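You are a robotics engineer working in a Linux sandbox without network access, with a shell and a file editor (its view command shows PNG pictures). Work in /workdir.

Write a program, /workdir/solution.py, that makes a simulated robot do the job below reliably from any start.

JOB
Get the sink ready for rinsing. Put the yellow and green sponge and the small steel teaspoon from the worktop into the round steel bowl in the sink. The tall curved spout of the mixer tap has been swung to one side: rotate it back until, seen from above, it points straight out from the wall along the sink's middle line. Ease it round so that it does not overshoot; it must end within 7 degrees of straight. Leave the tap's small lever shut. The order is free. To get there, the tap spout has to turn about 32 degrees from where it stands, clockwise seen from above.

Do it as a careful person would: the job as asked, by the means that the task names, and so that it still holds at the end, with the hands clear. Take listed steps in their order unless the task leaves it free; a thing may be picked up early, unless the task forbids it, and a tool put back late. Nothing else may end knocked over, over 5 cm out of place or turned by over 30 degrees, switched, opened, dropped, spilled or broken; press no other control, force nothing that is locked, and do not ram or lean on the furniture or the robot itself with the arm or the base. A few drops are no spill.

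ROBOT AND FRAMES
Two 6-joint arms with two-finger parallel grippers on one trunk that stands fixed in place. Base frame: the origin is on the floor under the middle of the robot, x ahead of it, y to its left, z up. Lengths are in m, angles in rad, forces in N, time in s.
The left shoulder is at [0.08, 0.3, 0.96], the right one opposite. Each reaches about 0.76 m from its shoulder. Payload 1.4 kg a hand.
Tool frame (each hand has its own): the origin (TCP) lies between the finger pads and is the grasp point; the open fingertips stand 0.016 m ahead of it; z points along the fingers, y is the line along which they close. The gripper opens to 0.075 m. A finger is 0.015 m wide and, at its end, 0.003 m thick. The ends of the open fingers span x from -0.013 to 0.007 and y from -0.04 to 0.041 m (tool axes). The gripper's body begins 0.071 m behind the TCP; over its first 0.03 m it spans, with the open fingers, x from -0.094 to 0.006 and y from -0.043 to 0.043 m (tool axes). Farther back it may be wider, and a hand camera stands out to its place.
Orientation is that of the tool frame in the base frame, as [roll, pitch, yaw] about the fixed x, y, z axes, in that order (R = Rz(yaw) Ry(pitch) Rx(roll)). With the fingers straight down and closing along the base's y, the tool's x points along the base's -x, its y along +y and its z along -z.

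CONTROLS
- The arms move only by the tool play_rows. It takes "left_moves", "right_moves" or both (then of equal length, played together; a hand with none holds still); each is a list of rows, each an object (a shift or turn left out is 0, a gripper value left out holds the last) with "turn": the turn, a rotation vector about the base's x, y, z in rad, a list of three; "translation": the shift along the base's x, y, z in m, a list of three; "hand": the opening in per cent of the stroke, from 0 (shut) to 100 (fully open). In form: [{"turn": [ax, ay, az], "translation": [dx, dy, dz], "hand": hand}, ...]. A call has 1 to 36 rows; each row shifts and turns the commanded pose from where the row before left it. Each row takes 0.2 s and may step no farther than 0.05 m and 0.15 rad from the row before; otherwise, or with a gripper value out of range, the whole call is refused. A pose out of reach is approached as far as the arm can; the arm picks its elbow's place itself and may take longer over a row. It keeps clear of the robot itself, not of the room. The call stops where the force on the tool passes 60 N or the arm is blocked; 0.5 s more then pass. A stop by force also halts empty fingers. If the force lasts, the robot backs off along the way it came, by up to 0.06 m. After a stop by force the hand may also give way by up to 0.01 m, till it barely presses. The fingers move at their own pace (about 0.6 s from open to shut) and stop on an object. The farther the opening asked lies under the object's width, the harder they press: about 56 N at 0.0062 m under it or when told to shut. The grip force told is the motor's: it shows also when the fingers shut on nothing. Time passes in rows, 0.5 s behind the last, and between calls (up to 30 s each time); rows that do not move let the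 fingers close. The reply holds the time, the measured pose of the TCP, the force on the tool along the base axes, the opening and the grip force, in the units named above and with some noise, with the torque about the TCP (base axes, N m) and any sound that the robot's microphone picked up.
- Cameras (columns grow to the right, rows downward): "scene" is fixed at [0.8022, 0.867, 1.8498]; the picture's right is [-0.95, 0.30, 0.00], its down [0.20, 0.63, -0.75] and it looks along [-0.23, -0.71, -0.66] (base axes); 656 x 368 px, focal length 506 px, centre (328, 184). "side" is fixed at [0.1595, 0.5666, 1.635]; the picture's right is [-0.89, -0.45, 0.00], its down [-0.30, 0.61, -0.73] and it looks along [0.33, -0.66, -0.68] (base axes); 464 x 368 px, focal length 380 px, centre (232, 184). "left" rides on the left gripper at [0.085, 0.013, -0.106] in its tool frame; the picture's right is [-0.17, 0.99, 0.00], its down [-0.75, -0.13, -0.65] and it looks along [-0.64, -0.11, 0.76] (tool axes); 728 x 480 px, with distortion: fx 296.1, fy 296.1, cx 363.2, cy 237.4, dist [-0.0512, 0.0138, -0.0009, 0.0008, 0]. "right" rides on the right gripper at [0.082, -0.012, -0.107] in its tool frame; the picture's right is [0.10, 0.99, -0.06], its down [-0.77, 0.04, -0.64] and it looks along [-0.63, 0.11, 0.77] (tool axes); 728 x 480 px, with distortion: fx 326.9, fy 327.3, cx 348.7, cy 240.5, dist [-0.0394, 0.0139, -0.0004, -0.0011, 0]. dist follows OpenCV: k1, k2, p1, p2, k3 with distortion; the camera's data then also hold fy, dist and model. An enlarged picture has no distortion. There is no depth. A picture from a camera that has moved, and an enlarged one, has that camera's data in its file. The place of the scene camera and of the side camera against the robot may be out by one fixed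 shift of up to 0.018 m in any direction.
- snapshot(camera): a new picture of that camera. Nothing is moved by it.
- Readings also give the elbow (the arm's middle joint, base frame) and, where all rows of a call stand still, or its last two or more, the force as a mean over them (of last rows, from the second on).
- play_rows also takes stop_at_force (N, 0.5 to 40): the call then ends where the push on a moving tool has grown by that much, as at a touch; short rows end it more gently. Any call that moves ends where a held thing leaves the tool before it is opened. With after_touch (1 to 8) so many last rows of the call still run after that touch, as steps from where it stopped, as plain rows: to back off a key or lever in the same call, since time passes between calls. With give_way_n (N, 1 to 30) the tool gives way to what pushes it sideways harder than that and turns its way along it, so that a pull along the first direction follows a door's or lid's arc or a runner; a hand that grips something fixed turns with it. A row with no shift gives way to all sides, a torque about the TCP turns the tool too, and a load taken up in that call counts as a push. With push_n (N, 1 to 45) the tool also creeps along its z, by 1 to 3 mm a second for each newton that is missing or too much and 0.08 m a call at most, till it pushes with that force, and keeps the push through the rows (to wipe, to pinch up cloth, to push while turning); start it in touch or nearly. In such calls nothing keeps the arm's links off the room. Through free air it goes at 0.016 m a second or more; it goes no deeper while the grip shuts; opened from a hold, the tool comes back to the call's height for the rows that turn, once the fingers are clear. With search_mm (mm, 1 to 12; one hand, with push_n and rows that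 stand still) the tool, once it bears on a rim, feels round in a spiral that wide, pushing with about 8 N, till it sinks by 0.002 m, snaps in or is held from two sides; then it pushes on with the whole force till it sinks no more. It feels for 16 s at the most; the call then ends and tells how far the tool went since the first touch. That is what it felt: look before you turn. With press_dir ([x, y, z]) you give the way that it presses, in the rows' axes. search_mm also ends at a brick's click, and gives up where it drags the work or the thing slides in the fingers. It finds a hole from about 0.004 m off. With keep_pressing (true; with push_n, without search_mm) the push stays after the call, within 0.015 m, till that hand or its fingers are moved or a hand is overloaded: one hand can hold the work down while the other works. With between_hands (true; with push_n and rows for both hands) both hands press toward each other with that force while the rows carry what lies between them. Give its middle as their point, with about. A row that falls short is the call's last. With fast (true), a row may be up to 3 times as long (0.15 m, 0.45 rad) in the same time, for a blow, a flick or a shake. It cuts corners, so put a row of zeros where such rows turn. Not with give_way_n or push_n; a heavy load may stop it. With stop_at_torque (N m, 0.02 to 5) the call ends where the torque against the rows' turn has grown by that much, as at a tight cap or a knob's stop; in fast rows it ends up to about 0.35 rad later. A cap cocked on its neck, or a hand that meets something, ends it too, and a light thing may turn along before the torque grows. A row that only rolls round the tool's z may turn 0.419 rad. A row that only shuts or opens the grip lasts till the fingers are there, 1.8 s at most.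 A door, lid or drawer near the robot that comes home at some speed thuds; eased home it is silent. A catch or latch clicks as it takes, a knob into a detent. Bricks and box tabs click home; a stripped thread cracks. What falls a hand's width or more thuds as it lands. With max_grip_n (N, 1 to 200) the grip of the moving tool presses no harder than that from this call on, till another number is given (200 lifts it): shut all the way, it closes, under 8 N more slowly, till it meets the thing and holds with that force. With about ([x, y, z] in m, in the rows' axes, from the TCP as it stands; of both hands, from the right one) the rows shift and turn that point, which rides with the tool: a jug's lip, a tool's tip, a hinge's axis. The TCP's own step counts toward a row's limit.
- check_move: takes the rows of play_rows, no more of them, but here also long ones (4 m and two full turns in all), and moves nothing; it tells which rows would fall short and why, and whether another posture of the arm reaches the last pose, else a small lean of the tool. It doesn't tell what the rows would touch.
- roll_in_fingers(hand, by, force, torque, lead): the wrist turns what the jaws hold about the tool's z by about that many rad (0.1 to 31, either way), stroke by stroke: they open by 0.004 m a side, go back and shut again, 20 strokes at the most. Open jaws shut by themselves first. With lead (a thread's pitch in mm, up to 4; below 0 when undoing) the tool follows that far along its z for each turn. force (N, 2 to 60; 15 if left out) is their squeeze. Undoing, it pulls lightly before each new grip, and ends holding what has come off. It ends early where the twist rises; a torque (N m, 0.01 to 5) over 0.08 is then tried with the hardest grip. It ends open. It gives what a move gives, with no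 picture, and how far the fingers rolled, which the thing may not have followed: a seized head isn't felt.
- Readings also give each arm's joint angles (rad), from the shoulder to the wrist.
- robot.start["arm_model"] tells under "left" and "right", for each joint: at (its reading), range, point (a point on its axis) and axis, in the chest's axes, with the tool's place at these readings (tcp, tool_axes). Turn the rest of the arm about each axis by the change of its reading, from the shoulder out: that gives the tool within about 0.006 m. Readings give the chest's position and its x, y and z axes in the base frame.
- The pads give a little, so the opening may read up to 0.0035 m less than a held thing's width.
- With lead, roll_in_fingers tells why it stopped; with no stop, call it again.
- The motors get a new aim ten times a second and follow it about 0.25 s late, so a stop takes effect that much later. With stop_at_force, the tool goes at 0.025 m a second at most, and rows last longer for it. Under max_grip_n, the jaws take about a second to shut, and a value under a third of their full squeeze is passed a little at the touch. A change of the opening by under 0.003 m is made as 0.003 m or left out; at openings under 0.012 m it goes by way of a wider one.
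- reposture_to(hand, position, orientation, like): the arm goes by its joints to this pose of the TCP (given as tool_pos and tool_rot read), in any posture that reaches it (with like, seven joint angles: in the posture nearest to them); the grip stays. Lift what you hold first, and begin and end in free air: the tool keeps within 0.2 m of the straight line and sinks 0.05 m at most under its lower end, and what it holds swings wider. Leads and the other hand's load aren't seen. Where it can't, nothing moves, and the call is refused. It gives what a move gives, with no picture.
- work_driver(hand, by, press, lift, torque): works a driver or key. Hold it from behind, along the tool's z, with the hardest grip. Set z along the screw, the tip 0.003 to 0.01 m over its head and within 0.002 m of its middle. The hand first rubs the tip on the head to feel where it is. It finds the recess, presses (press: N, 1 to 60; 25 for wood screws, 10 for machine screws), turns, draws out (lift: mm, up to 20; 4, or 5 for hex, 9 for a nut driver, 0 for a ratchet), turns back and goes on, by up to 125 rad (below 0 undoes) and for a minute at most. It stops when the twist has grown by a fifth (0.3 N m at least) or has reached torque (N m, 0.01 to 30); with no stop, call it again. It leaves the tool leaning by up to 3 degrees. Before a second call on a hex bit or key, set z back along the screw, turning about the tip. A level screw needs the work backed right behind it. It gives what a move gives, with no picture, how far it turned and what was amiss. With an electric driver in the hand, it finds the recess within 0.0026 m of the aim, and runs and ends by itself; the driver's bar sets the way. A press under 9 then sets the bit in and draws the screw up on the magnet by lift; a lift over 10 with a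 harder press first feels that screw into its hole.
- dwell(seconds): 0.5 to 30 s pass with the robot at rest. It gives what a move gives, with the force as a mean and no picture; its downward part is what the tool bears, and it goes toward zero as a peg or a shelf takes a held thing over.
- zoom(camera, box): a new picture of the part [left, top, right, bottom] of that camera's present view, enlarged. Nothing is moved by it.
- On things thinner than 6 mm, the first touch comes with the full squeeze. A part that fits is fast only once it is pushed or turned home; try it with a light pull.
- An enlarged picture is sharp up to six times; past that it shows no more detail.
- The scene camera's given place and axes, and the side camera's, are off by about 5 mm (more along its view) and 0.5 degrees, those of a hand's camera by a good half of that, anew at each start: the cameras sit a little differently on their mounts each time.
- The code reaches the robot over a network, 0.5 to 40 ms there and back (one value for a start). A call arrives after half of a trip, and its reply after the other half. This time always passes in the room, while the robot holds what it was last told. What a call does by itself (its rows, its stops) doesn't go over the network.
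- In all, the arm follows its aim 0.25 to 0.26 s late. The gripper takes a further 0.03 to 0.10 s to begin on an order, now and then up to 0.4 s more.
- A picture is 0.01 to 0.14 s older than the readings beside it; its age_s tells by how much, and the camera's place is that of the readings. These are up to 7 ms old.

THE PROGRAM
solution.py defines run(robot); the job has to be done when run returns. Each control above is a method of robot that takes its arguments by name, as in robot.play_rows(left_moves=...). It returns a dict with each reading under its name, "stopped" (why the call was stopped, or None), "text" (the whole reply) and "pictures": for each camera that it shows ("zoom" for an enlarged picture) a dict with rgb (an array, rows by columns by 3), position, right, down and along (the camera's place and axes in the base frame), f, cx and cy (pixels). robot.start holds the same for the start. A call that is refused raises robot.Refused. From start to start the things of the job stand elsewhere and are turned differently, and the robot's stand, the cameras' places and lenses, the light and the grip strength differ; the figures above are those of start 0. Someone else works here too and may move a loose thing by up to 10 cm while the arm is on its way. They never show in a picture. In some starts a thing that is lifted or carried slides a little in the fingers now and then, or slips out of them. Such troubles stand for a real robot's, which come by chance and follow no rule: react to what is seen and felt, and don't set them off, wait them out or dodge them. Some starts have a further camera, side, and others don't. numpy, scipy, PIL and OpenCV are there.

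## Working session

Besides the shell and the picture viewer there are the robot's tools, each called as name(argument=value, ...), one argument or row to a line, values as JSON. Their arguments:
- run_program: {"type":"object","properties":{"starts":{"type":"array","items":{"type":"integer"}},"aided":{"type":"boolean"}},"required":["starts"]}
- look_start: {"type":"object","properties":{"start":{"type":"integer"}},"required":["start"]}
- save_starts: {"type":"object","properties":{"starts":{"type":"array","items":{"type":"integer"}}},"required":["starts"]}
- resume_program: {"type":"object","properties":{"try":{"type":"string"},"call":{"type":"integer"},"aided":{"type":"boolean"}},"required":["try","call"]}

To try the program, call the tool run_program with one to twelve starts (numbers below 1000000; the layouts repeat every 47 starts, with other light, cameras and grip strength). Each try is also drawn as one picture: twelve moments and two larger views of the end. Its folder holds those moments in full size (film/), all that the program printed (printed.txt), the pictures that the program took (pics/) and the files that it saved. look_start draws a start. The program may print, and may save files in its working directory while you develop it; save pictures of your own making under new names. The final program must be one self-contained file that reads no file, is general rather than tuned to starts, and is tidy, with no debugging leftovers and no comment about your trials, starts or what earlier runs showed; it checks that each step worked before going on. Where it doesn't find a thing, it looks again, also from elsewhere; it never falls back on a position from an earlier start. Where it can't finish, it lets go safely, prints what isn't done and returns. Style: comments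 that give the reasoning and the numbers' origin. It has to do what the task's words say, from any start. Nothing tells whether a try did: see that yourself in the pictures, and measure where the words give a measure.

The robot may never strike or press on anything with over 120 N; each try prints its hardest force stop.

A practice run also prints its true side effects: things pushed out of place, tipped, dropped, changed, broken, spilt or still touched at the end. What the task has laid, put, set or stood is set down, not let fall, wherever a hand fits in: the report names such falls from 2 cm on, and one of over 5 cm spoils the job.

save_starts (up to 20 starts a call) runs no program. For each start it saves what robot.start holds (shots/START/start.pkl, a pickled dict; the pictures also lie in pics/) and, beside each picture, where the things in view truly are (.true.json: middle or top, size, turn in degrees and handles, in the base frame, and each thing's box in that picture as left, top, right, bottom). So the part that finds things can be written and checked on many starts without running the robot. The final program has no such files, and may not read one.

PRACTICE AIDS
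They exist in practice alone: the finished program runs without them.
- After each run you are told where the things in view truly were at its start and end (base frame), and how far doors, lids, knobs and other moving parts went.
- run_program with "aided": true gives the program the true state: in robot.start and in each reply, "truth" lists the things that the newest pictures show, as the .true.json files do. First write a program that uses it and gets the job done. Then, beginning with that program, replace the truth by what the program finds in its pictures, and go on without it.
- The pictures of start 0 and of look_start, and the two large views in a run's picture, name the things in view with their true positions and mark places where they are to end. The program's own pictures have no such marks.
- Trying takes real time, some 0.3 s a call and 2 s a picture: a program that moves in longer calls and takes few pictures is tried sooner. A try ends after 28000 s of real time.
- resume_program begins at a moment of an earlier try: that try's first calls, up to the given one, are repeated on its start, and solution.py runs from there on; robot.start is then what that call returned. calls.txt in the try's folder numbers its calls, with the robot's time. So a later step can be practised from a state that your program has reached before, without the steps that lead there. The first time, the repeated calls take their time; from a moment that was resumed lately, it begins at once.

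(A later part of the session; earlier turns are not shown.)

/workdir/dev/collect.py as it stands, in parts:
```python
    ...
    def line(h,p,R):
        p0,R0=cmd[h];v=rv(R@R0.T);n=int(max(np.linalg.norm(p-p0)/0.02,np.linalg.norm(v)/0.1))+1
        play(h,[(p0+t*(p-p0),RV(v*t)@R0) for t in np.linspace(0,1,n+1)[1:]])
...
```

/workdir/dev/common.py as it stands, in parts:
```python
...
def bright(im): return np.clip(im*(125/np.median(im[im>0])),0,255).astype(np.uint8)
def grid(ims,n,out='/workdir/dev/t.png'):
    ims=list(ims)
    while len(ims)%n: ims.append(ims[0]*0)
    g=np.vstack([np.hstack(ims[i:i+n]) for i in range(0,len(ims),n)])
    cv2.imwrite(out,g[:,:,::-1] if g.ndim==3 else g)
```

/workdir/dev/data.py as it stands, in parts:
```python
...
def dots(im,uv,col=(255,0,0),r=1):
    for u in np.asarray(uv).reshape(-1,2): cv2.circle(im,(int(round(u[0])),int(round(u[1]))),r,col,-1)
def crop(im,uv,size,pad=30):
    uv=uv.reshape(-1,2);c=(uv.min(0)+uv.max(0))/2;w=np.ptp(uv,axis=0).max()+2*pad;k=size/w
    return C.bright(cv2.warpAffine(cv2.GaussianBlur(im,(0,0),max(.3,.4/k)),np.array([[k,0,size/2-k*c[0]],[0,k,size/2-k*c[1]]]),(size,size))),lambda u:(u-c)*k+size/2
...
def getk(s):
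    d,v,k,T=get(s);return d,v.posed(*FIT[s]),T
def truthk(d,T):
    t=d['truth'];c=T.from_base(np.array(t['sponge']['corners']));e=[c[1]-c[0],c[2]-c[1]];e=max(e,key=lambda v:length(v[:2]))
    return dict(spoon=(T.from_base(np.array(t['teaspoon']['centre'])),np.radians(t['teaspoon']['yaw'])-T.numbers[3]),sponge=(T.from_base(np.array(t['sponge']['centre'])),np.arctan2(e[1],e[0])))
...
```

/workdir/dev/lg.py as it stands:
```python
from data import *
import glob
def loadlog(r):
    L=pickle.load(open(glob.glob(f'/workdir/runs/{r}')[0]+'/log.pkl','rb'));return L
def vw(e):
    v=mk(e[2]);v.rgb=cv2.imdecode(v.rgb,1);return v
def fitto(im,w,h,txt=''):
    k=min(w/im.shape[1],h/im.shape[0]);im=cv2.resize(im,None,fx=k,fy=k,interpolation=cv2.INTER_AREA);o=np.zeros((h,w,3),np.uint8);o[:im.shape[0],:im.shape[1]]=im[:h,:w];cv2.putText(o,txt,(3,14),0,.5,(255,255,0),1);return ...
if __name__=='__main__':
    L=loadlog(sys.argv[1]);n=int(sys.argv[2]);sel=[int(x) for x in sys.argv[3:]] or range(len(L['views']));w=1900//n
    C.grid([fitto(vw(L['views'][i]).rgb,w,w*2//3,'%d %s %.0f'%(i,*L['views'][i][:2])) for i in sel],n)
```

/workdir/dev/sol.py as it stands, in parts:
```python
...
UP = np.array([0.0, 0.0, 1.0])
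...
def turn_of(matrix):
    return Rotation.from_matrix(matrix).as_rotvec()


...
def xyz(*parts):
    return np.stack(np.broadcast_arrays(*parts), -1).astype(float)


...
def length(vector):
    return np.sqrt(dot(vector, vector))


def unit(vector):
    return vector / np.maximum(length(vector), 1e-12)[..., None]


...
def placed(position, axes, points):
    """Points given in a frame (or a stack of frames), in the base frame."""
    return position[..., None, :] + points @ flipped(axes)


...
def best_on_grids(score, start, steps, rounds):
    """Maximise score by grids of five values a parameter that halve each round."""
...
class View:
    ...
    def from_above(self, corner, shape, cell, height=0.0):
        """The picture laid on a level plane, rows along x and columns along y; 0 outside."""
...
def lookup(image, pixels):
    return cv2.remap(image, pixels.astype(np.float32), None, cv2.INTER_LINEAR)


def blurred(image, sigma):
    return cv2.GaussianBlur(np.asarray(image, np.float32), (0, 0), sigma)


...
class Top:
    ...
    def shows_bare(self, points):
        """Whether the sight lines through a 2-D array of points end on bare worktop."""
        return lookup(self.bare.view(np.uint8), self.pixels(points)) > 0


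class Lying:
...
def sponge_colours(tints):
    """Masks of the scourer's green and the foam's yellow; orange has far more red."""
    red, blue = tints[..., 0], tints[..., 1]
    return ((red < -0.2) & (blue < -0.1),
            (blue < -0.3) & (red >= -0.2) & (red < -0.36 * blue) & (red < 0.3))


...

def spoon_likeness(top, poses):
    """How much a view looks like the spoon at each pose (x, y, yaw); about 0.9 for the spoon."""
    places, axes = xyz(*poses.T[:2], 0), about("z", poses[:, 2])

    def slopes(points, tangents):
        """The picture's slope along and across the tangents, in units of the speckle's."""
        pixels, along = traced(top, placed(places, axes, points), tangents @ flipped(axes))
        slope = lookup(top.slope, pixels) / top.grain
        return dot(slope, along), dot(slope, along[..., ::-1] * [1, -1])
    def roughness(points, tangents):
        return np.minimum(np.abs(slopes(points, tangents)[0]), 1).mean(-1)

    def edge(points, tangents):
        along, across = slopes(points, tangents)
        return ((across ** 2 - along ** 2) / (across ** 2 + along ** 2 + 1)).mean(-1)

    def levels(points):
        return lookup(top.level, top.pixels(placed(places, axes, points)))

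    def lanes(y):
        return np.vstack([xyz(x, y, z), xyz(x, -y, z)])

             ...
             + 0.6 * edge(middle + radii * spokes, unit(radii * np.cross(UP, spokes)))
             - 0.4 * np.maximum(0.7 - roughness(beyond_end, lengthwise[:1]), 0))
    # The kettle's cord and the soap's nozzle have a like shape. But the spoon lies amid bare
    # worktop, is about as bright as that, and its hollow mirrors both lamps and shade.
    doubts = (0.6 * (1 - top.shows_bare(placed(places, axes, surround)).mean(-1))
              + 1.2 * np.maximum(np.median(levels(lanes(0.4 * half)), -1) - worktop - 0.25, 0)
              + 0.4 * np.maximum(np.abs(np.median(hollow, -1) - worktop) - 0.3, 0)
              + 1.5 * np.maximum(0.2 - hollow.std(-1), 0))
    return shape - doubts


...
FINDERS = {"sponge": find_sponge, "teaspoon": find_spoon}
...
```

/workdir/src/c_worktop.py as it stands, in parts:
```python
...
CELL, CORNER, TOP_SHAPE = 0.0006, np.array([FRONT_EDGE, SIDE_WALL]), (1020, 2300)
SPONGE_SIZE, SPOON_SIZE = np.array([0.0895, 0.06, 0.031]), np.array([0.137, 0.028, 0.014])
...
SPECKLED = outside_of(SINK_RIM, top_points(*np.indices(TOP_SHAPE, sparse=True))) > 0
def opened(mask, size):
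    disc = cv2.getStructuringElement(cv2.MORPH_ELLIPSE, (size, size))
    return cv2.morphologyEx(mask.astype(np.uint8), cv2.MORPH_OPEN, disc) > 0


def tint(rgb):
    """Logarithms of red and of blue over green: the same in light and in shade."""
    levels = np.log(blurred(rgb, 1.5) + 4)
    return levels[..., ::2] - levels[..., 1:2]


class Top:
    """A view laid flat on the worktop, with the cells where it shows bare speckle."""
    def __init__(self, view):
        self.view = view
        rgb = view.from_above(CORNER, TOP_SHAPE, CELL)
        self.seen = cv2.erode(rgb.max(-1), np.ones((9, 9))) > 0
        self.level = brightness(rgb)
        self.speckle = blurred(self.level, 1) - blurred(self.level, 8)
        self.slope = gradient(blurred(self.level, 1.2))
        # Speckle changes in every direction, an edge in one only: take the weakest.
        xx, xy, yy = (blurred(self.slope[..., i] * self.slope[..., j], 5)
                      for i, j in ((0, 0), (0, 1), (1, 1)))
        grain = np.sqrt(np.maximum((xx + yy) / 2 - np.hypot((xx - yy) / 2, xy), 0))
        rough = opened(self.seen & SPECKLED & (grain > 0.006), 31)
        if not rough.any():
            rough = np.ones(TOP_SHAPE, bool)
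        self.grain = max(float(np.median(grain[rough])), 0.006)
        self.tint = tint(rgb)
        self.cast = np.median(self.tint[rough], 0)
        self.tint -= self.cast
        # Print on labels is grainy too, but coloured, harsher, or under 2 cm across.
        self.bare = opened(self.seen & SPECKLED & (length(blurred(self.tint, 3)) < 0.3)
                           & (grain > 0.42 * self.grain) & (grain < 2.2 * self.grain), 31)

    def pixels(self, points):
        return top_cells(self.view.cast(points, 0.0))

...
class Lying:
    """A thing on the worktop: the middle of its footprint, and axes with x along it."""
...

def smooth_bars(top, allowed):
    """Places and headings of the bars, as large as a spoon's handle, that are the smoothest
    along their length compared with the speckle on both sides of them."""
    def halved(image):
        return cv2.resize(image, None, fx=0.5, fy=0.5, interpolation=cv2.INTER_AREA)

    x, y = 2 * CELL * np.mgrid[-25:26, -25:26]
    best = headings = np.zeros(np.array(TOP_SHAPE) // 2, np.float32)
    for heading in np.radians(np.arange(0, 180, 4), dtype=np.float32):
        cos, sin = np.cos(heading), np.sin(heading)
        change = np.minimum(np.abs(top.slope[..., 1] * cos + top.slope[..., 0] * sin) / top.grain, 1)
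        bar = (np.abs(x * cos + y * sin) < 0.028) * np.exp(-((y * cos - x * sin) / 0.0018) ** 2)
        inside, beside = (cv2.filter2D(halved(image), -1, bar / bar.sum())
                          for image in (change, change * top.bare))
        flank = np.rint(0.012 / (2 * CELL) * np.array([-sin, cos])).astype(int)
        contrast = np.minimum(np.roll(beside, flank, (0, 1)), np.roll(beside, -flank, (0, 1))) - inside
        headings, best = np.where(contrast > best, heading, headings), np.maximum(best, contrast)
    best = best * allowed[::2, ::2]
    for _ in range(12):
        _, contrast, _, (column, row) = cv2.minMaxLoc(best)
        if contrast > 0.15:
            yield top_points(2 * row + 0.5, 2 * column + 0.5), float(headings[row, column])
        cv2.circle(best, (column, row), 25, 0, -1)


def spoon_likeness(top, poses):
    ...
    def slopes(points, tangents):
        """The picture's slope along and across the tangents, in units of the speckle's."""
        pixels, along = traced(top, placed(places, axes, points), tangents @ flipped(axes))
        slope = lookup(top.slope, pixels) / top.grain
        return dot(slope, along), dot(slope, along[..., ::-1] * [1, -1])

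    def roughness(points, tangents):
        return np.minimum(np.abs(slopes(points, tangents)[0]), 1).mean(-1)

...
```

View /workdir/start0/pics/000_scene.png

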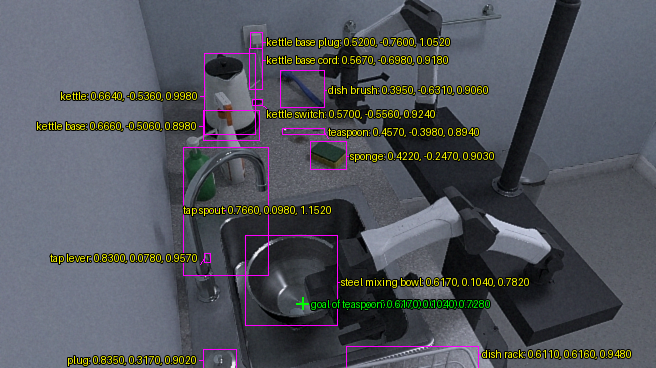

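```bash
cd /workdir && cat runs/008_start0/printed.txt | cut -c1-170; cd dev && python3 lg.py 008_start0 6
```

```text
  14 fit 0.83
  14 find sponge (array([-400.8, -402.1]), 130) err [ 1.1 -1.9] []
  14 find teaspoon (array([-361.1, -553.5]), -7) err [ 0.5 -1.8] [0.9, 0.41, 0.25]
  14 bowl [-215.2  -36.5]
  14 spout 31.5 31.5/0.54 true 32.0
  26 speckle [ 11.8 -12.4   6.8] [0.5 1.5 3. ] sd 0.2
  26   cal right 1 0.2 [ 0.3 -1.1 -0.1 -5.5 -0.6] [ 0.2  0.1 -0.2  1.3  1.5 -1.9]
  32 speckle [0.  1.4 0.9] [-0.3 -1.  -0.2] sd 0.2
  32   cal right 2 0.8 [-0.9 -1.3  0.  -4.   0.1] [-0.5 -0.1 -0.2  1.3  2.  -2.5]
  32    detour right 4.0 vs 3.9
  46 speckle [ 2.2 -0.5 -0.3] [-0.4  0.  -0.3] sd 0.4
  46   cal right 3 1.2 [-1.8 -1.3  0.5 -3.6  0.4] [-0.7 -0.1 -0.2  1.5  2.  -2.7]
  54 speckle [ 1.3 -1.9 -0.5] [ 0.4 -0.1 -0. ] sd 0.2
  54   cal right 4 1.3 [-3.5 -2.2  0.2 -3.7 -2.1] [-0.7 -0.1  0.   1.3  2.  -2.7]
  60 speckle [-1.1  0.1  0.2] [-0.  -0.1 -0.2] sd 0.3
  60   cal right 5 1.0 [-4.1 -2.5  1.2 -3.6 -3. ] [-0.7 -0.1 -0.2  1.5  2.  -2.6]
  68 speckle [ 0.9 -2.9  8. ] [0.  3.5 1.9] sd 0.5
  68   cal left 1 0.8 [-6.6  1.1  0.4  1.4 -3.3] [ 0.3  0.8 -0.5  3.  -0.1 -1.8]
  74 speckle [ 5.5  3.7 -2.4] [ 1.2 -0.  -0.2] sd 0.3
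  74   cal left 2 1.3 [-6.5  3.   0.6  2.7 -1.6] [ 1.2  0.9 -0.5  3.4 -0.2 -0.9]
  83 speckle [-3.8 -3.3  1.3] [ 0.9  0.3 -0.4] sd 0.1
  83   cal left 3 1.9 [-9.   5.1  0.8  6.4 -2.8] [ 0.8  0.6 -0.3  3.8  0.1 -1.4]
  92 speckle [ 1.9 -1.2 -1.2] [ 0.5 -0.3  0.2] sd 0.3
  92   cal left 4 2.1 [-8.9  5.5  0.5  6.7 -2.5] [ 0.8  0.8 -0.2  3.5  0.2 -1.4]
  92 choose sponge left direct 1.7 along 16 pitch 43 lean -6
  98    fingers left 75 200 miss [ 0.8 -0.7 -7. ] F [ 1.7 -4.4  3.7] w 75.0 0.1
  98    detour left 1.9 vs 1.7
 105 speckle [ 0.2  1.9 -0.1] [ 0.6  0.  -0.5] sd 0.2
 105   cal left 5 2.7 [-8.7  5.8  0.8  6.8 -1.9] [ 0.8  0.8 -0.2  3.6  0.2 -1.3]
 105 find sponge None  []
 112 find sponge (array([-400.8, -402.2]), 130) err [ 1.1 -1.9] []
 112 choose sponge left direct 1.6 along 18 pitch 44 lean -3
 118    fingers left 75 200 miss [ 1.9 -1.3  2.8] F [ 2.5 -0.9  2.6] w 75.0 0.1
 124 speckle [ 2.   2.3 -0. ] [ 0.4  0.1 -0.2] sd 0.2
 124   cal left 6 2.6 [-8.5  6.2  0.9  6.9 -1.2] [ 0.9  0.7 -0.2  3.6  0.2 -1.2]
 124 find sponge None  []
 131 find sponge (array([-400.7, -402.2]), 130) err [ 1.1 -2. ] []
 131 choose sponge left direct 1.7 along 16 pitch 44 lean 4
 137    fingers left 75 200 miss [2.3 0.5 1.7] F [ 1.1 -1.2  1.8] w 75.0 0.0
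 143 speckle [ 1.1  1.3 -0.6] [ 0.2  0.1 -0.1] sd 0.2
 143   cal left 7 1.7 [-8.4  6.2  1.   6.8 -1. ] [ 0.9  0.7 -0.2  3.7  0.1 -1.1]
 143 find sponge (array([-401.7, -401.3]), 129) err [ 0.2 -1. ] []
 143 release 1.3 fall 14 [-21.7  32.8] [ 19.4 -10.3  38.7]
 147    fingers left 75 200 miss [-1.9  3.   3.8] F [-3.4  7.  -2.4] w 75.0 0.0
 149    follow left 0.04 miss [-2.6  1.1  5.2] F [-3.6  6.3 -1.8] w 75.0
 152    settle [1.9 0.3 0.4] miss [ 0.7  0.3 -6.3] F [-2.3  3.9 -3. ] w 75.0
 155    follow left 0.04 miss [-1.1  1.5  4.8] F [-4.9  7.7 -1.5] w 75.0
 158    fingers left 0 8 miss [ 1.2 -1.9  6.8] F [ 2.9 -6.   2.9] w 44.2 5.6
 161    follow left 0.04 miss [ 1.1 -1.  -8.6] F [ 2.9 -3.2  0.4] w 40.9
 161    detour left 1.4 vs 1.2
 171    follow left 0.1 miss [-0.5 -0.4  3.8] F [-6.4  1.5 -2.4] w 40.9
 173    follow left 0.1 miss [2.3 1.2 9.9] F [0.2 0.8 0.7] w 40.9
 174    settle [-2.3 -1.2 -9.9] miss [-0.6  0.6 -0.7] F [0.3 0.5 1.9] w 40.9
 177    follow left 0.04 miss [ 0.  -1.5  1.9] F [-5.5  1.8  2.2] w 41.0
 178    fingers left 75 200 miss [-0.4 -1.3 -2.6] F [-6.5  2.3  1.6] w 75.0 0.1
 181    follow left 0.1 miss [ -2.2  -1.1 -13.1] F [ 0.2  0.  -1.8] w 75.0
 185 speckle [-2.  -4.3  1.4] [-0.1 -0.4  0.3] sd 1.2
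 185   cal left 8 2.8 [-8.8  7.9  2.1  8.1  0.1] [ 0.8  0.5 -0.   3.7  0.2 -1.3]
 185 choose teaspoon right direct 0.2 along -19 pitch 16 lean -5
 191    fingers right 50 200 miss [-0.9 -0.6  1.3] F [1.1 0.  1.1] w 50.0 0.1
 201 speckle [0.7 0.5 1.1] [0.  0.1 0.1] sd 0.2
 201   cal right 6 1.0 [-9.1  7.5  2.4  7.6  0. ] [-0.1 -0.2 -0.1  1.6  2.1 -2.7]
 201 find teaspoon (array([-148.2, -568.7]), 175) err [213.4 -17.1] [0.56, 0.48, 0.43]
 201 choose teaspoon right direct 1.6 along 12 pitch 39 lean -20
 213    fingers right 50 200 miss [-2.8  1.8  0.1] F [-4.4  0.7 -1.5] w 50.0 0.0
 216 speckle [ 0.  -2.  -0.3] [-0.   0.3 -0.2] sd 0.2
 216   cal right 7 1.7 [-8.9  7.6  2.2  7.8  0.2] [-0.2 -0.2 -0.2  1.6  2.1 -2.8]
 216 find teaspoon (array([-138.9, -569.6]), 169) err [222.7 -17.9] [0.54, 0.34, 0.33]
 216 release 0.6 fall 9 [-1.8 35.5] [48.  -4.9 82.8]
 224    fingers right 26 200 miss [-1.8 -1.9  2.8] F [-2.8  0.4  0.2] w 26.0 0.0
 229    follow right 0.04 miss [-1.9  1.9  4.3] F [-5.8  0.7 -0.3] w 26.0
 230    settle [ 1.9 -1.9 -4.3] miss [-0.2 -0.7  0.7] F [-6.7  1.  -1.5] w 26.0
 232    follow right 0.04 miss [2.5 7.4 6.5] F [-9.7  2.3  0.1] w 26.0
 234    fingers right 0 30 miss [4.  0.1 1.7] F [-4.8  1.4 -0.6] w 0.6 0.2
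 238    follow right 0.04 miss [  1.9  -1.7 -10.2] F [ 1.8 -0.2 -0.8] w 0.6
 238 TROUBLE the teaspoon is not in the right hand
Traceback (most recent call last):
  File "solution.py", line 1675, in run
    try: _run(_Rob(robot))
         ~~~~^^^^^^^^^^^^^
  File "solution.py", line 1604, in run
    job.put_in_bowl("teaspoon")
    ~~~~~~~~~~~~~~~^^^^^^^^^^^^
  File "solution.py", line 1539, in put_in_bowl
    self.take(hand, name, plan)
    ~~~~~~~~~^^^^^^^^^^^^^^^^^^
  File "solution.py", line 1513, in take
    self.check_grip(hand, name)
    ~~~~~~~~~~~~~~~^^^^^^^^^^^^
  File "solution.py", line 1633, in g
    r = f(*a, **k)
  File "solution.py", line 1517, in check_grip
    raise Trouble(f"the {name} is not in the {hand} hand")
<run_path>.Trouble: the teaspoon is not in the right hand

 238 real 357s
```

View /workdir/dev/t.png

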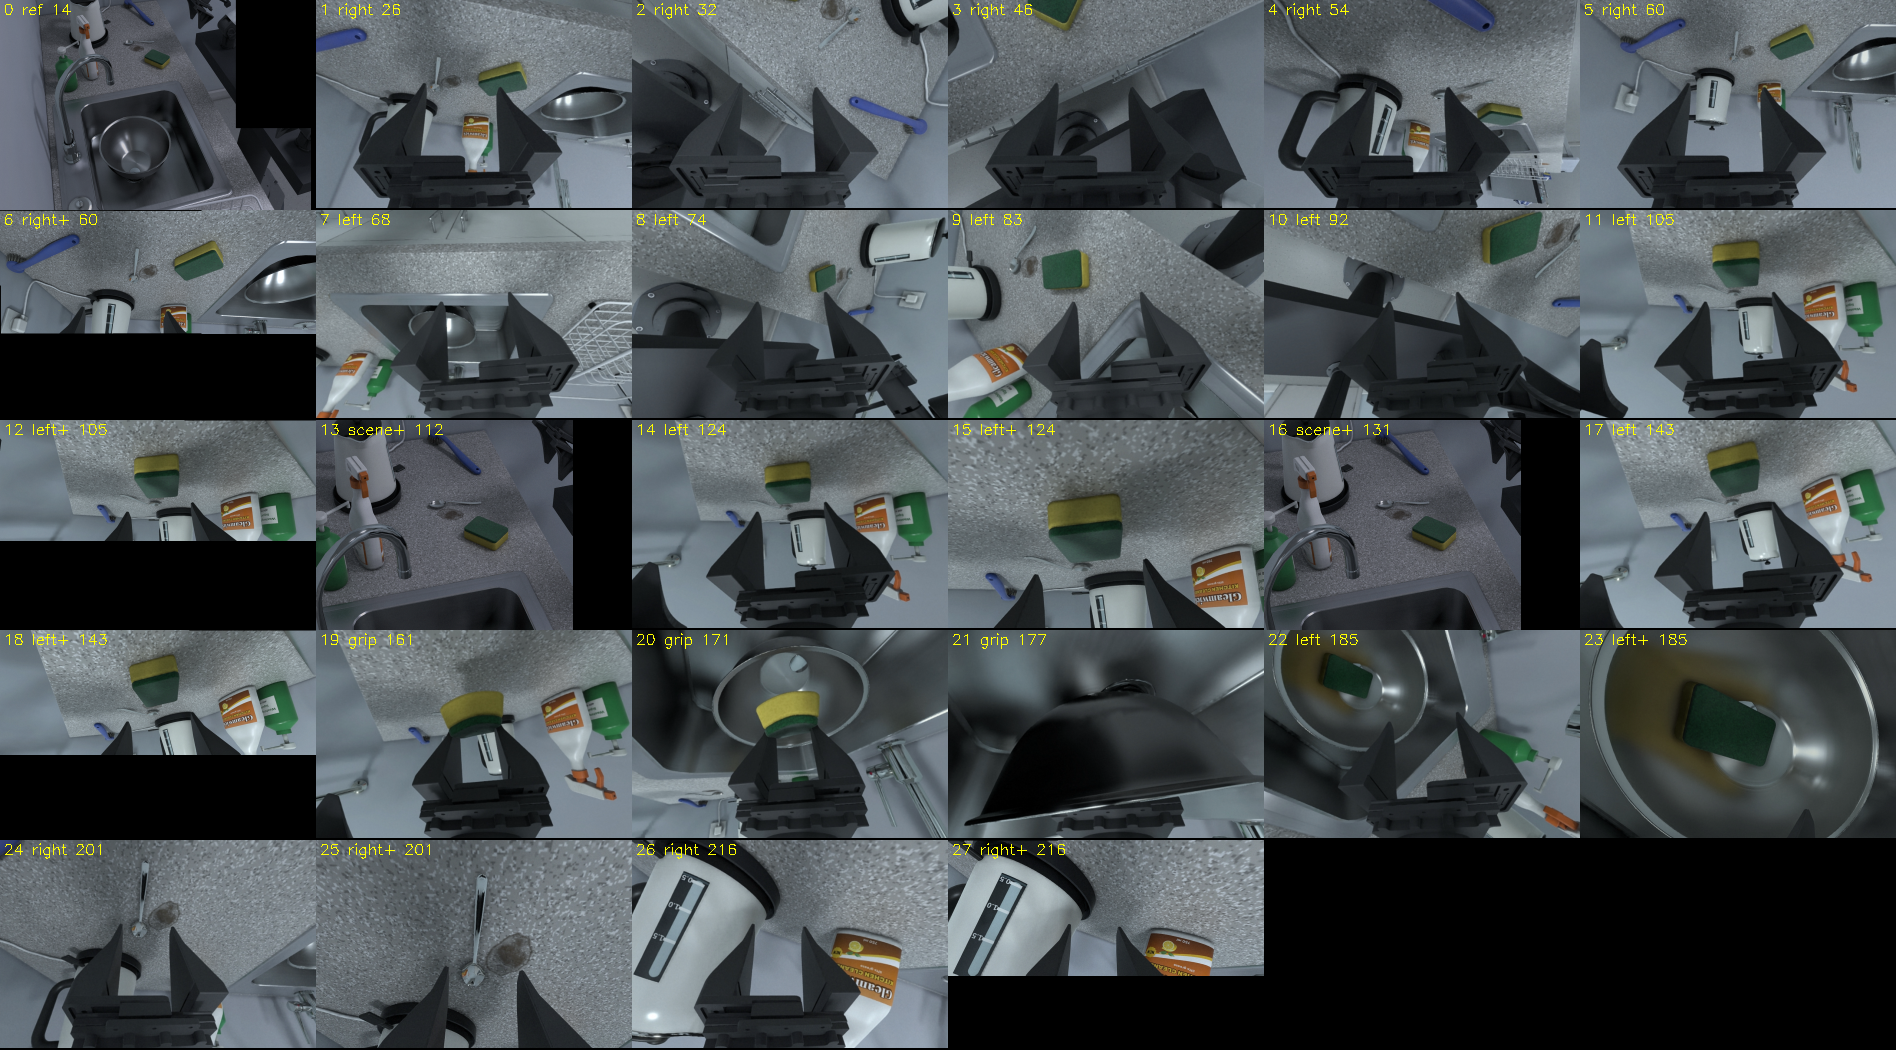

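```bash
cd /workdir && python3 - <<'E'
import re
p='src/c_worktop.py';s=open(p).read()
old=s[s.index("        # Print on labels is grainy too"):s.index("    def pixels(self, points):\n        return top_cells")]
new='''        # Print on labels is grainy too, but coloured, harsher, or under 2 cm across. So is the
        # camera's noise on black things, which are darker than the worktop in any shade.
        shade = blurred(self.level, 3) - np.median(self.level[rough])
        self.bare = opened(self.seen & SPECKLED & (length(blurred(self.tint, 3)) < 0.25)
                           & (shade > -0.75) & (shade < 0.45)
                           & (grain > 0.42 * self.grain) & (grain < 2.8 * self.grain), 31)

'''
open(p,'w').write(s.replace(old,new))
E
cd dev && cat > o10.py <<'E'
from lg import *
L=loadlog('008_start0');ims=[]
vs=[vw(L['views'][i]) for i in (0,6,12,15,25,27)]+[getk(s)[1] for s in (4,8,22)]
for v in vs:
    top=Top(v);sh=blurred(top.level,3)-np.median(top.level[top.bare]);print('%.3f'%top.grain,np.percentile(sh[top.bare],[.1,1,5,95,99,99.9]).round(2).tolist(),np.percentile(blurred(top.tint,2)[top.bare],[.5,99.5],axis=0).round(2).tolist())
    im=C.bright(v.from_above(CORNER,TOP_SHAPE,CELL));im[top.bare]=im[top.bare]*[.7,.7,1]
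    ims.append(cv2.resize(im[:,100:1150],None,fx=.5,fy=.5,interpolation=cv2.INTER_AREA))
C.grid(ims,3)
v=vs[3];t=tint(v.rgb)-Top(v).cast;T=Lying('sponge',(-.4017,-.4013),np.radians(129),SPONGE_SIZE)
P=placed(T.position,T.axes,xyz(np.linspace(-.042,.042,8),0,.031))[None];print(lookup(t,v.pixels(P)).round(2).tolist())
E
python3 o10.py
```

```text
0.020 [-0.71, -0.53, -0.38, 0.18, 0.28, 0.39] [[-0.07, -0.07], [0.04, 0.05]]
0.020 [-0.73, -0.51, -0.26, 0.17, 0.22, 0.36] [[-0.06, -0.07], [0.04, 0.05]]
0.013 [-0.76, -0.64, -0.37, 0.14, 0.18, 0.21] [[-0.19, -0.09], [0.04, 0.05]]
0.012 [-0.76, -0.66, -0.4, 0.15, 0.19, 0.22] [[-0.19, -0.09], [0.04, 0.04]]
0.019 [-0.77, -0.65, -0.34, 0.17, 0.22, 0.31] [[-0.04, -0.07], [0.07, 0.03]]
0.017 [-0.79, -0.64, -0.3, 0.21, 0.25, 0.29] [[-0.04, -0.03], [0.04, 0.04]]
0.023 [-0.71, -0.5, -0.36, 0.15, 0.29, 0.41] [[-0.05, -0.05], [0.03, 0.03]]
0.023 [-0.67, -0.47, -0.35, 0.14, 0.21, 0.35] [[-0.07, -0.06], [0.06, 0.05]]
0.023 [-0.7, -0.49, -0.32, 0.13, 0.19, 0.38] [[-0.06, -0.07], [0.04, 0.05]]
[[[-0.17000000178813934, -0.05999999865889549], [-0.17000000178813934, -0.07000000029802322], [-0.1899999976158142, -0.07000000029802322], [-0.20000000298023224, -0.09000000357627869], [-0.20000000298023224, -0.09000000357627869], [-0.23000000417232513, -0.09000000357627869], [-0.2199999988079071, -0.11999999731779099], [-0.3199999928474426, -0.18000000715255737]]]
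```

View /workdir/dev/t.png

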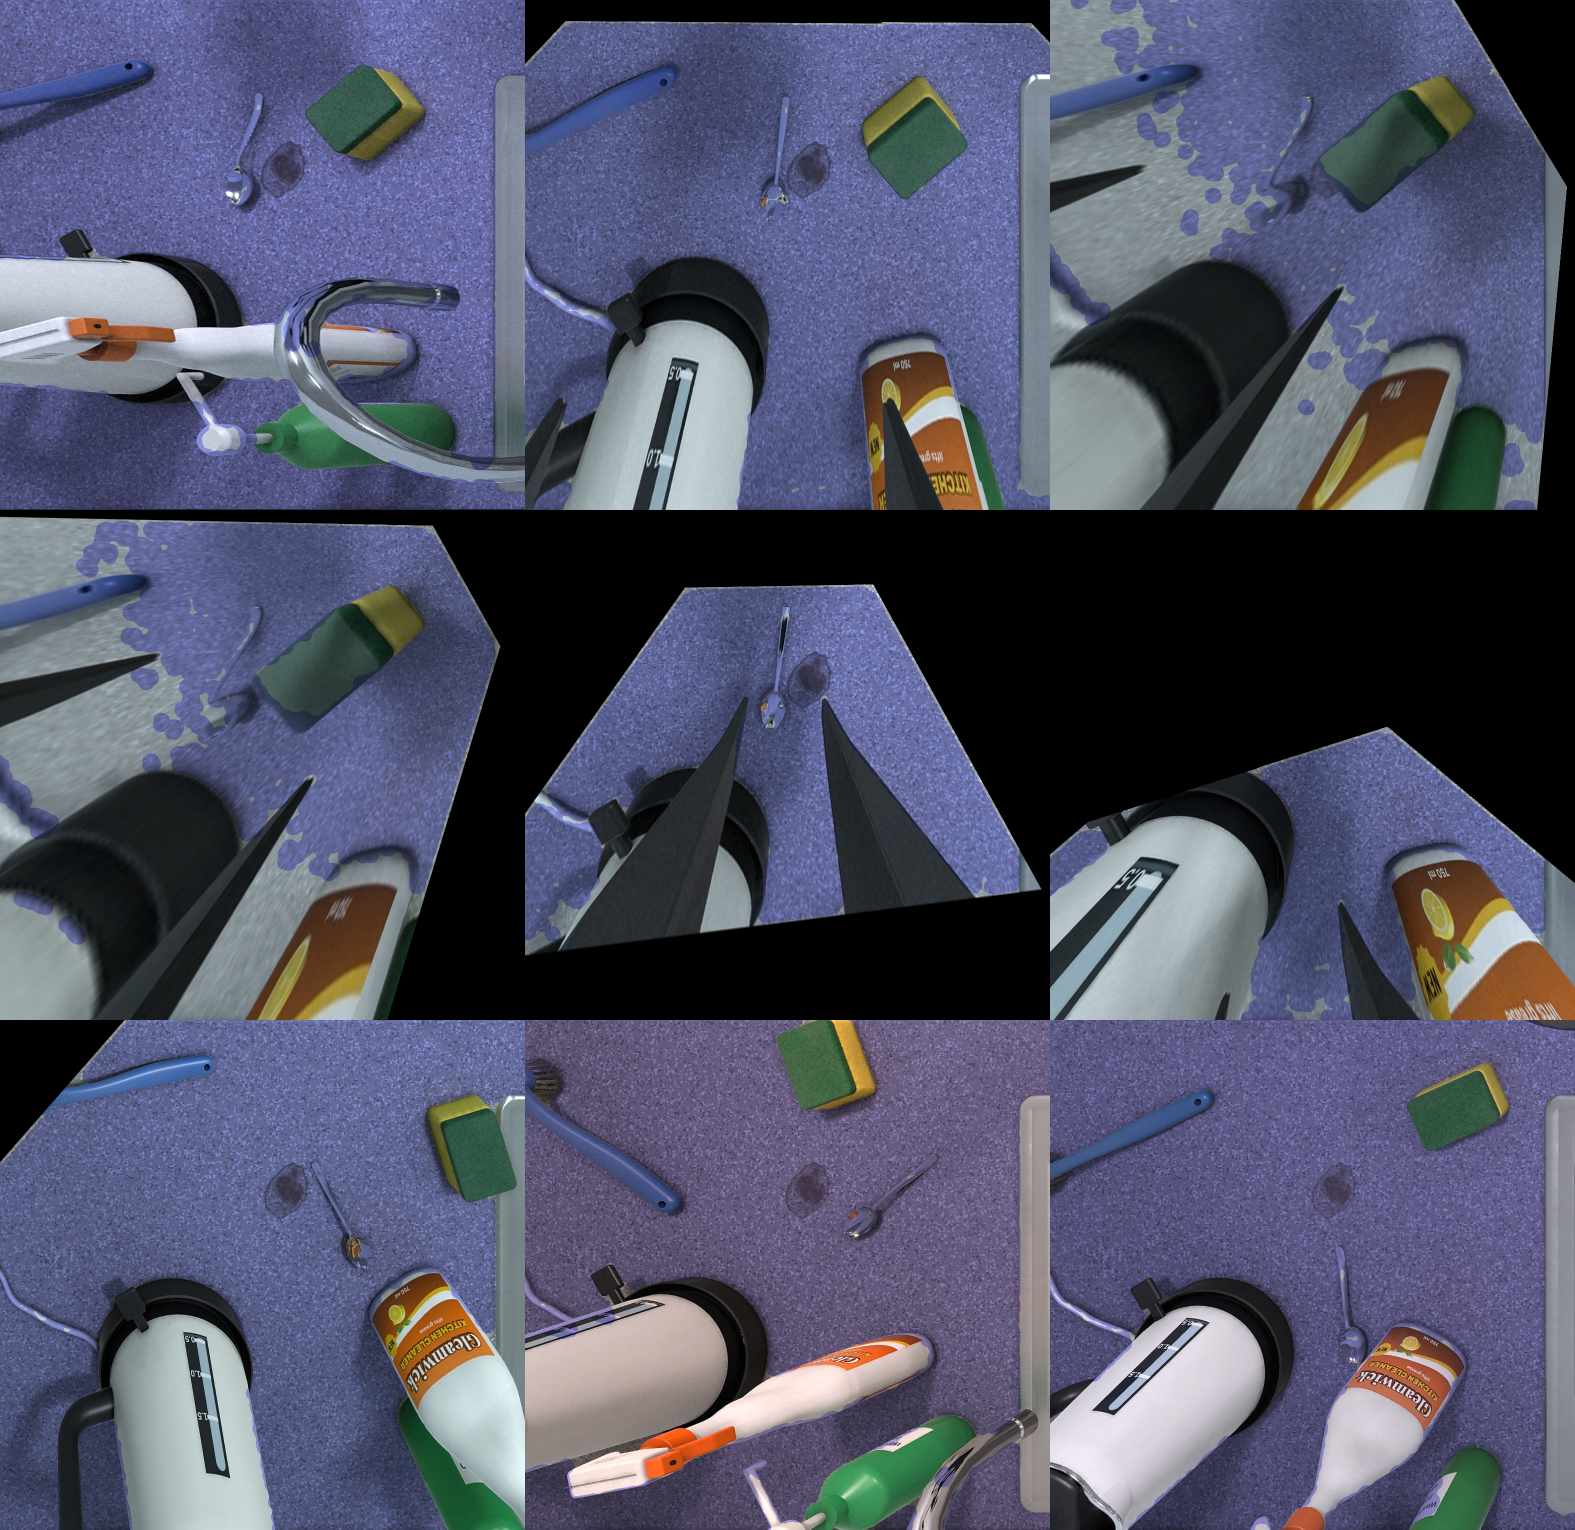

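```bash
cd /workdir && python3 - <<'E'
p='src/c_worktop.py';s=open(p).read()
s=s.replace("(length(blurred(self.tint, 3)) < 0.25)","(length(blurred(self.tint, 3)) < 0.2)")
s=s.replace("""    return ((red < -0.2) & (blue < -0.1),
            (blue < -0.3) & (red >= -0.2) & (red < -0.36 * blue) & (red < 0.3))""","""    return ((red < -0.12) & (blue < -0.03),
            (blue < -0.3) & (red >= -0.12) & (red < -0.36 * blue) & (red < 0.3))""")
open(p,'w').write(s)
E
cd dev && cat > t_top.py <<'E'
from lg import *
import sol
sc=[]
_b=sol.best_on_grids
def bg(*a):
    r=_b(*a);sc.append((round(float(r[1]),2),(r[0][:2]*1e3).astype(int).tolist()));return r
sol.best_on_grids=bg
def test(tag,v,tr):
    top=Top(v);sc.clear();o=[]
    for n,k in(('sponge','sponge'),('teaspoon','spoon')):
        r=FINDERS[n](top);o.append('None' if r is None else '%s %.0f'%((r.position-tr[k][0])[:2]*1e3,(np.degrees(turn_of(r.axes)[2]-tr[k][1])+90)%(180 if k=='sponge' else 360)-90))
    print(tag,*o,sorted(sc)[::-1][:3],sep=' | ')
if __name__=='__main__':
    d,v,T=getk(0);tr=truthk(d,T);L=loadlog('008_start0')
    for i in (0,6,12,13,15,18,24,25,27): test(i,vw(L['views'][i]),tr)
    for s in sorted(D):
        d,v,T=getk(s);test(s,v,truthk(d,T))
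E
python3 t_top.py
```

```text
0 | [ 1.  -2.4] 1 | [ 0.5 -1.8] 0 | [(0.93, [-361, -553]), (0.42, [-385, -542]), (0.25, [-486, -639])]
6 | [ 1.6 -1.7] 1 | [ 0.7 -3. ] -0 | [(0.98, [-357, -554]), (0.98, [-360, -554]), (0.61, [-361, -554])]
12 | [ 1.7 -2. ] 1 | [ 1.6 -3.3] -2 | [(0.67, [-360, -555]), (0.64, [-356, -556]), (0.52, [-379, -543])]
13 | [ 1.  -2.6] 1 | [ 2.  -2.6] 0 | [(0.9, [-359, -554]), (0.47, [-385, -542]), (0.22, [-489, -635])]
15 | [ 1.5 -1.9] 1 | None | [(0.44, [-410, -524]), (0.4, [-382, -541]), (0.36, [-316, -581])]
18 | [ 1.5 -1.8] 1 | [ 2.7 -3.3] -2 | [(0.76, [-358, -554]), (0.54, [-383, -543]), (0.28, [-194, -516])]
24 | None | None | [(0.41, [-312, -499]), (0.3, [-316, -741]), (0.22, [-234, -545])]
25 | None | None | [(0.48, [-357, -550]), (0.3, [-312, -499]), (0.25, [-269, -664])]
27 | None | None | [(0.29, [-128, -524]), (0.25, [-170, -395]), (0.18, [-121, -528])]
0 | [ 0.9 -2.4] 0 | [ 1.5 -2.6] 0 | [(0.89, [-360, -554]), (0.22, [-141, -316]), (0.2, [-489, -635])]
1 | [-0.2 -1.5] 0 | [-0.5 -0.8] -1 | [(0.9, [-303, -337]), (0.44, [-175, -388]), (0.4, [-115, -465])]
2 | [ 2.1 -3. ] 1 | [ 2.9 -1.9] 1 | [(0.67, [-301, -433]), (0.41, [-229, -848]), (0.41, [-232, -856])]
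4 | [0.8 1. ] -0 | [-1.  -0.8] 0 | [(0.8, [-313, -455]), (0.47, [-194, -808]), (0.41, [-237, -846])]
5 | [-0.2 -2.6] -0 | [ 0.6 -2.2] 0 | [(0.99, [-340, -425]), (0.95, [-341, -429]), (0.3, [-445, -515])]
7 | [-0.9 -1.8] 0 | [0.1 0.4] 0 | [(0.83, [-292, -470]), (0.83, [-292, -470]), (0.36, [-378, -525])]
8 | [-0.  -3.3] -0 | [ 0.7 -1.7] -0 | [(0.93, [-332, -414]), (0.91, [-333, -413]), (0.69, [-339, -403])]
13 | [ 1.  -2.7] 0 | [ 0.8 -1. ] 1 | [(1.02, [-312, -483]), (1.02, [-312, -483]), (0.37, [-387, -512])]
15 | [-0.  -1.5] -0 | [ 0.  -0.3] -0 | [(0.91, [-350, -544]), (0.42, [-214, -831]), (0.3, [-390, -514])]
17 | [1.5 1. ] -0 | [ 1.3 -1.3] -1 | [(0.59, [-253, -305]), (0.26, [-299, -357]), (0.14, [-78, -454])]
19 | [ 1.9 -0.5] 0 | [ 6.  -1.8] 2 | [(0.95, [-339, -522]), (0.77, [-350, -517]), (0.34, [-398, -531])]
20 | [-1.2 -1.3] -0 | [-2.   1.8] -1 | [(0.83, [-340, -390]), (0.51, [-261, -864]), (0.42, [-238, -846])]
22 | [ 1.  -0.3] -0 | [-0.6  0.3] 1 | [(0.9, [-205, -498]), (0.89, [-206, -498]), (0.48, [-205, -829])]
23 | [-2.5 -3.5] -0 | [ 0.2 -1.4] -0 | [(0.77, [-388, -336]), (0.29, [-215, -344]), (0.23, [-391, -513])]
25 | [-0.1  1.7] -0 | [ 3.9 -4.7] 5 | [(0.8, [-378, -398]), (0.25, [-339, -414]), (0.21, [-202, -411])]
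27 | [-1.2 -3.2] -0 | [ 0.3 -0.7] 1 | [(0.92, [-386, -368]), (0.83, [-387, -367]), (0.72, [-386, -379])]
```

```bash
cd /workdir/dev && cat > o11.py <<'E'
from lg import *
import sol,inspect
src=inspect.getsource(sol.spoon_likeness).replace("    return shape - doubts","""    return np.c_[roughness(lanes(half + 0.006), lengthwise),roughness(lanes(0.4 * half), lengthwise),edge(lanes(half), lengthwise),edge(middle + radii * spokes, unit(radii * np.cross(UP, spokes))),roughness(beyond_end, lengthwise[:1]),top.shows_bare(placed(places, axes, surround)).mean(-1),np.median(levels(lanes(0.4 * half)), -1) - worktop,np.median(hollow, -1) - worktop,hollow.std(-1),shape,doubts],placed(places,axes,np.vstack([lanes(half),middle+radii*spokes]))""").replace('spoon_likeness','parts')
exec(src)
if __name__=='__main__':
    L=loadlog('008_start0');ims=[]
    for i in (0,6,25):
        v=vw(L['views'][i]);top=Top(v);p,s=best_on_grids(lambda q:spoon_likeness(top,q),[-.3611,-.5535,np.radians(-7)],[.002,.002,.03],3)
        f,P=parts(top,p[None]);print(p[:2]*1e3,np.degrees(p[2]),s,' '.join('%.2f'%x for x in f[0]))
        im,m=crop(v.rgb,v.pixels(P),620,15);dots(im,m(v.pixels(P))[0,::2]);ims.append(im)
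    C.grid(ims,3)
E
python3 o11.py
```

```text
[-361.1 -553.5] -6.570281653651882 0.927406318050686 0.64 0.26 0.73 0.50 0.66 0.98 0.26 0.10 0.27 0.95 0.02
[-359.1 -555. ] -7.859436692696236 0.9941043005471313 0.73 0.14 0.81 0.24 0.69 1.00 0.23 0.10 0.16 1.06 0.07
[-357.6 -554.5] -10.437746770784939 0.6777156177266275 0.70 0.48 0.45 0.47 0.70 1.00 0.08 0.21 0.28 0.68 0.00
```

View /workdir/dev/t.png

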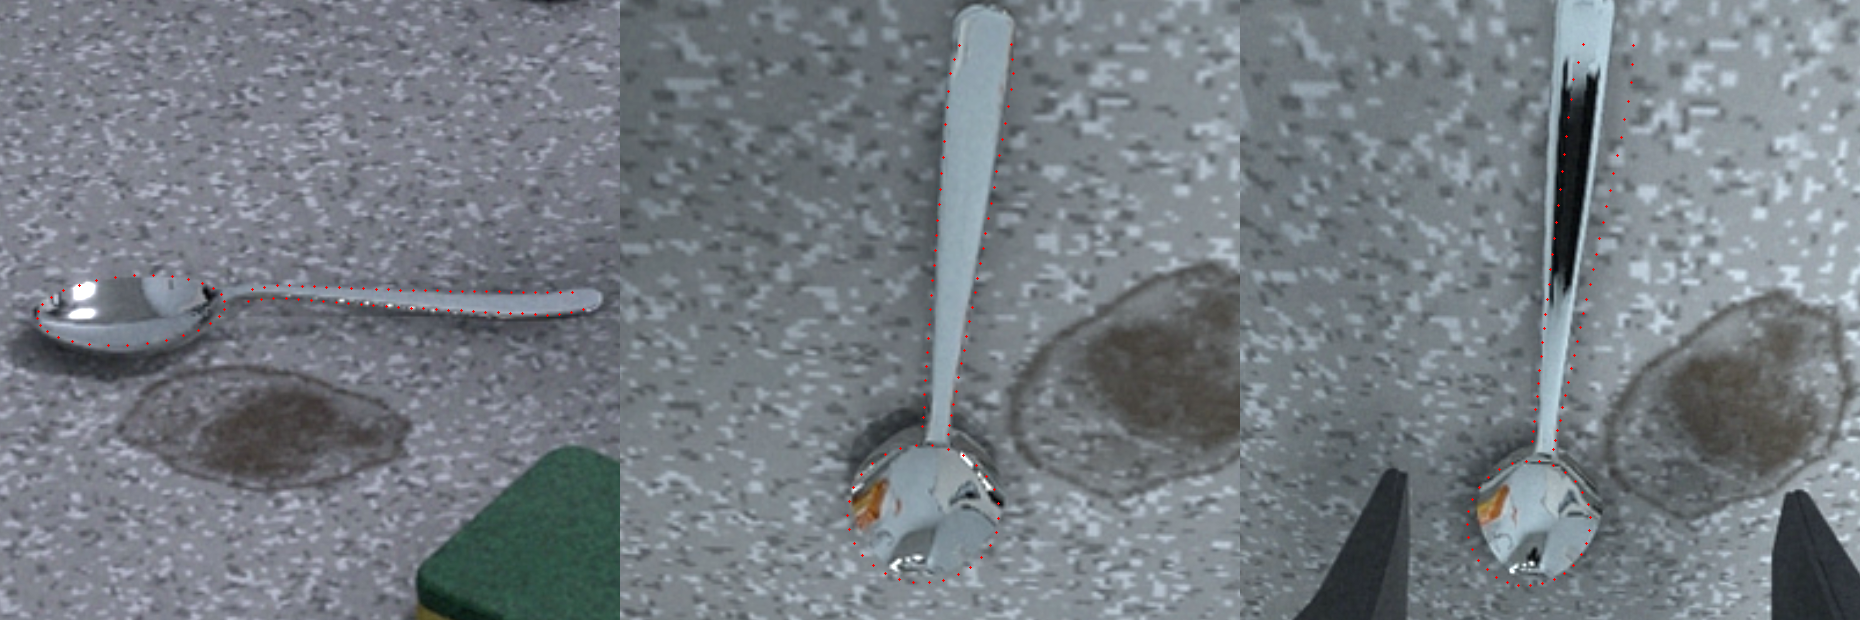

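```bash
cd /workdir && python3 - <<'E'
p='src/c_worktop.py';s=open(p).read()
s=s.replace('''def smooth_bars(top, allowed):''','''def unevenness(along, across):
    """From 0 to 1, by a picture's slopes along and across a line. Streaks that run with the
    line, as reflections in a handle do, count little."""
    return np.minimum(np.abs(along) / np.sqrt(1 + (0.35 * across) ** 2), 1)


def smooth_bars(top, allowed):''')
s=s.replace('''        change = np.minimum(np.abs(top.slope[..., 1] * cos + top.slope[..., 0] * sin) / top.grain, 1)
''','''        change = unevenness(slope_x * cos + slope_y * sin, slope_y * cos - slope_x * sin)
''')
s=s.replace('''    best = headings = np.zeros(''','''    slope_y, slope_x = cv2.split(top.slope / top.grain)
    best = headings = np.zeros(''')
s=s.replace("return np.minimum(np.abs(slopes(points, tangents)[0]), 1).mean(-1)","return unevenness(*slopes(points, tangents)).mean(-1)")
open(p,'w').write(s)
E
cd dev; python3 t_top.py | cut -d'|' -f1,3,4; python3 o11.py; grep -n "slid\|slip\|left the\|leaves" -r ../runs/00[3-9]*/calls.txt | head -3; head -c 600 ../runs/008_start0/calls.txt
```

```text
0 | [ 0.5 -1.8] 0 | [(0.94, [-361, -553]), (0.54, [-368, -552]), (0.23, [-486, -639])]
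6 | [-2.7 -2.2] -0 | [(1.01, [-364, -553]), (0.99, [-357, -554]), (0.51, [-221, -835])]
12 | [ 0.8 -1.8] -2 | [(0.67, [-360, -553]), (0.59, [-355, -556]), (0.47, [-374, -546])]
13 | [ 0.8 -2.2] 0 | [(0.87, [-360, -553]), (0.5, [-382, -543]), (0.45, [-195, -456])]
15 | None | [(0.48, [-412, -522]), (0.44, [-229, -512]), (0.36, [-316, -581])]
18 | [ 4.5 -3.1] -1 | [(0.75, [-357, -554]), (0.54, [-384, -540]), (0.27, [-242, -518])]
24 | [ 3.5 -3.3] -0 | [(0.93, [-358, -554]), (0.53, [-353, -554]), (0.36, [-303, -594])]
25 | [ 1.9 -3. ] -0 | [(0.88, [-359, -554]), (0.79, [-355, -555]), (0.47, [-351, -555])]
27 | None | [(0.26, [-170, -395]), (0.17, [-122, -527]), (0.16, [-142, -325])]
0 | [ 2.  -2.6] 0 | [(0.91, [-359, -554]), (0.48, [-373, -549]), (0.19, [-490, -645])]
1 | [-0.6 -1.2] -1 | [(0.87, [-303, -337]), (0.87, [-303, -337]), (0.39, [-115, -465])]
2 | [ 2.  -1.6] 1 | [(0.67, [-301, -433]), (0.4, [-231, -852]), (0.38, [-232, -848])]
4 | [9.2 5. ] 1 | [(0.74, [-303, -449]), (0.5, [-195, -813]), (0.45, [-228, -846])]
5 | [ 0.6 -2.7] -0 | [(0.98, [-340, -425]), (0.93, [-341, -429]), (0.3, [-230, -846])]
7 | [-0.2  0.1] 0 | [(0.87, [-293, -471]), (0.73, [-301, -477]), (0.35, [-310, -551])]
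8 | [ 0.8 -2. ] -0 | [(0.89, [-332, -414]), (0.83, [-332, -414]), (0.4, [-228, -842])]
13 | [ 0.  -2.3] 2 | [(1.03, [-313, -484]), (1.02, [-312, -483]), (0.42, [-157, -482])]
15 | [0.3 0. ] -0 | [(0.86, [-350, -544]), (0.39, [-124, -496]), (0.33, [-214, -832])]
17 | [ 4.5 -1.2] 0 | [(0.58, [-250, -305]), (0.22, [-299, -356]), (0.13, [-78, -454])]
19 | [ 3.8 -1.6] -0 | [(0.95, [-341, -521]), (0.93, [-338, -522]), (0.33, [-398, -531])]
20 | [-1.5  0.4] 0 | [(0.83, [-339, -392]), (0.5, [-261, -864]), (0.4, [-238, -846])]
22 | [-0.   0.2] 1 | [(0.9, [-204, -498]), (0.78, [-223, -500]), (0.51, [-206, -831])]
23 | [ 0.3 -1. ] -0 | [(0.79, [-388, -335]), (0.78, [-389, -336]), (0.25, [-434, -489])]
25 | [-0.1  1.7] 0 | [(0.84, [-382, -391]), (0.23, [-340, -414]), (0.2, [-199, -410])]
27 | [ 0.3 -0.7] 1 | [(0.96, [-386, -368]), (0.88, [-386, -375]), (0.75, [-387, -368])]
[-361.1 -553.5] -6.570281653651882 0.9380840757665493 0.61 0.22 0.73 0.50 0.65 0.98 0.26 0.10 0.27 0.96 0.02
[-359.6 -555. ] -7.859436692696236 1.0127000804665445 0.68 0.10 0.83 0.26 0.69 1.00 0.24 0.10 0.16 1.07 0.06
[-360.1 -555. ] -7.859436692696236 0.8902793135166834 0.67 0.32 0.71 0.47 0.62 1.00 0.23 0.27 0.23 0.89 0.00
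1 3.2 s play_rows
2 7.3 s play_rows
3 10.4 s play_rows
4 14.3 s play_rows
5 14.4 s snapshot
6 17.6 s zoom
7 17.6 s zoom
8 17.6 s zoom
9 17.6 s zoom
10 17.6 s zoom
11 17.7 s zoom
12 17.7 s zoom
13 17.7 s zoom
14 17.7 s zoom
15 17.8 s zoom
16 17.8 s zoom
17 17.8 s zoom
18 17.8 s zoom
19 17.9 s zoom
20 17.9 s zoom
21 17.9 s zoom
22 17.9 s zoom
23 25.9 s play_rows
24 25.9 s snapshot
25 32.5 s play_rows
26 32.5 s snapshot
27 44.4 s play_rows
28 46.1 s play_rows
29 46.1 s snapshot
30 53.6 s play_rows
31 53.6 s snapshot
32 59.9 s play_rows
33 59.9 s snapshot
34 60.9 s zoom
35 60.9 s zoom
36 60.9 s zo
```

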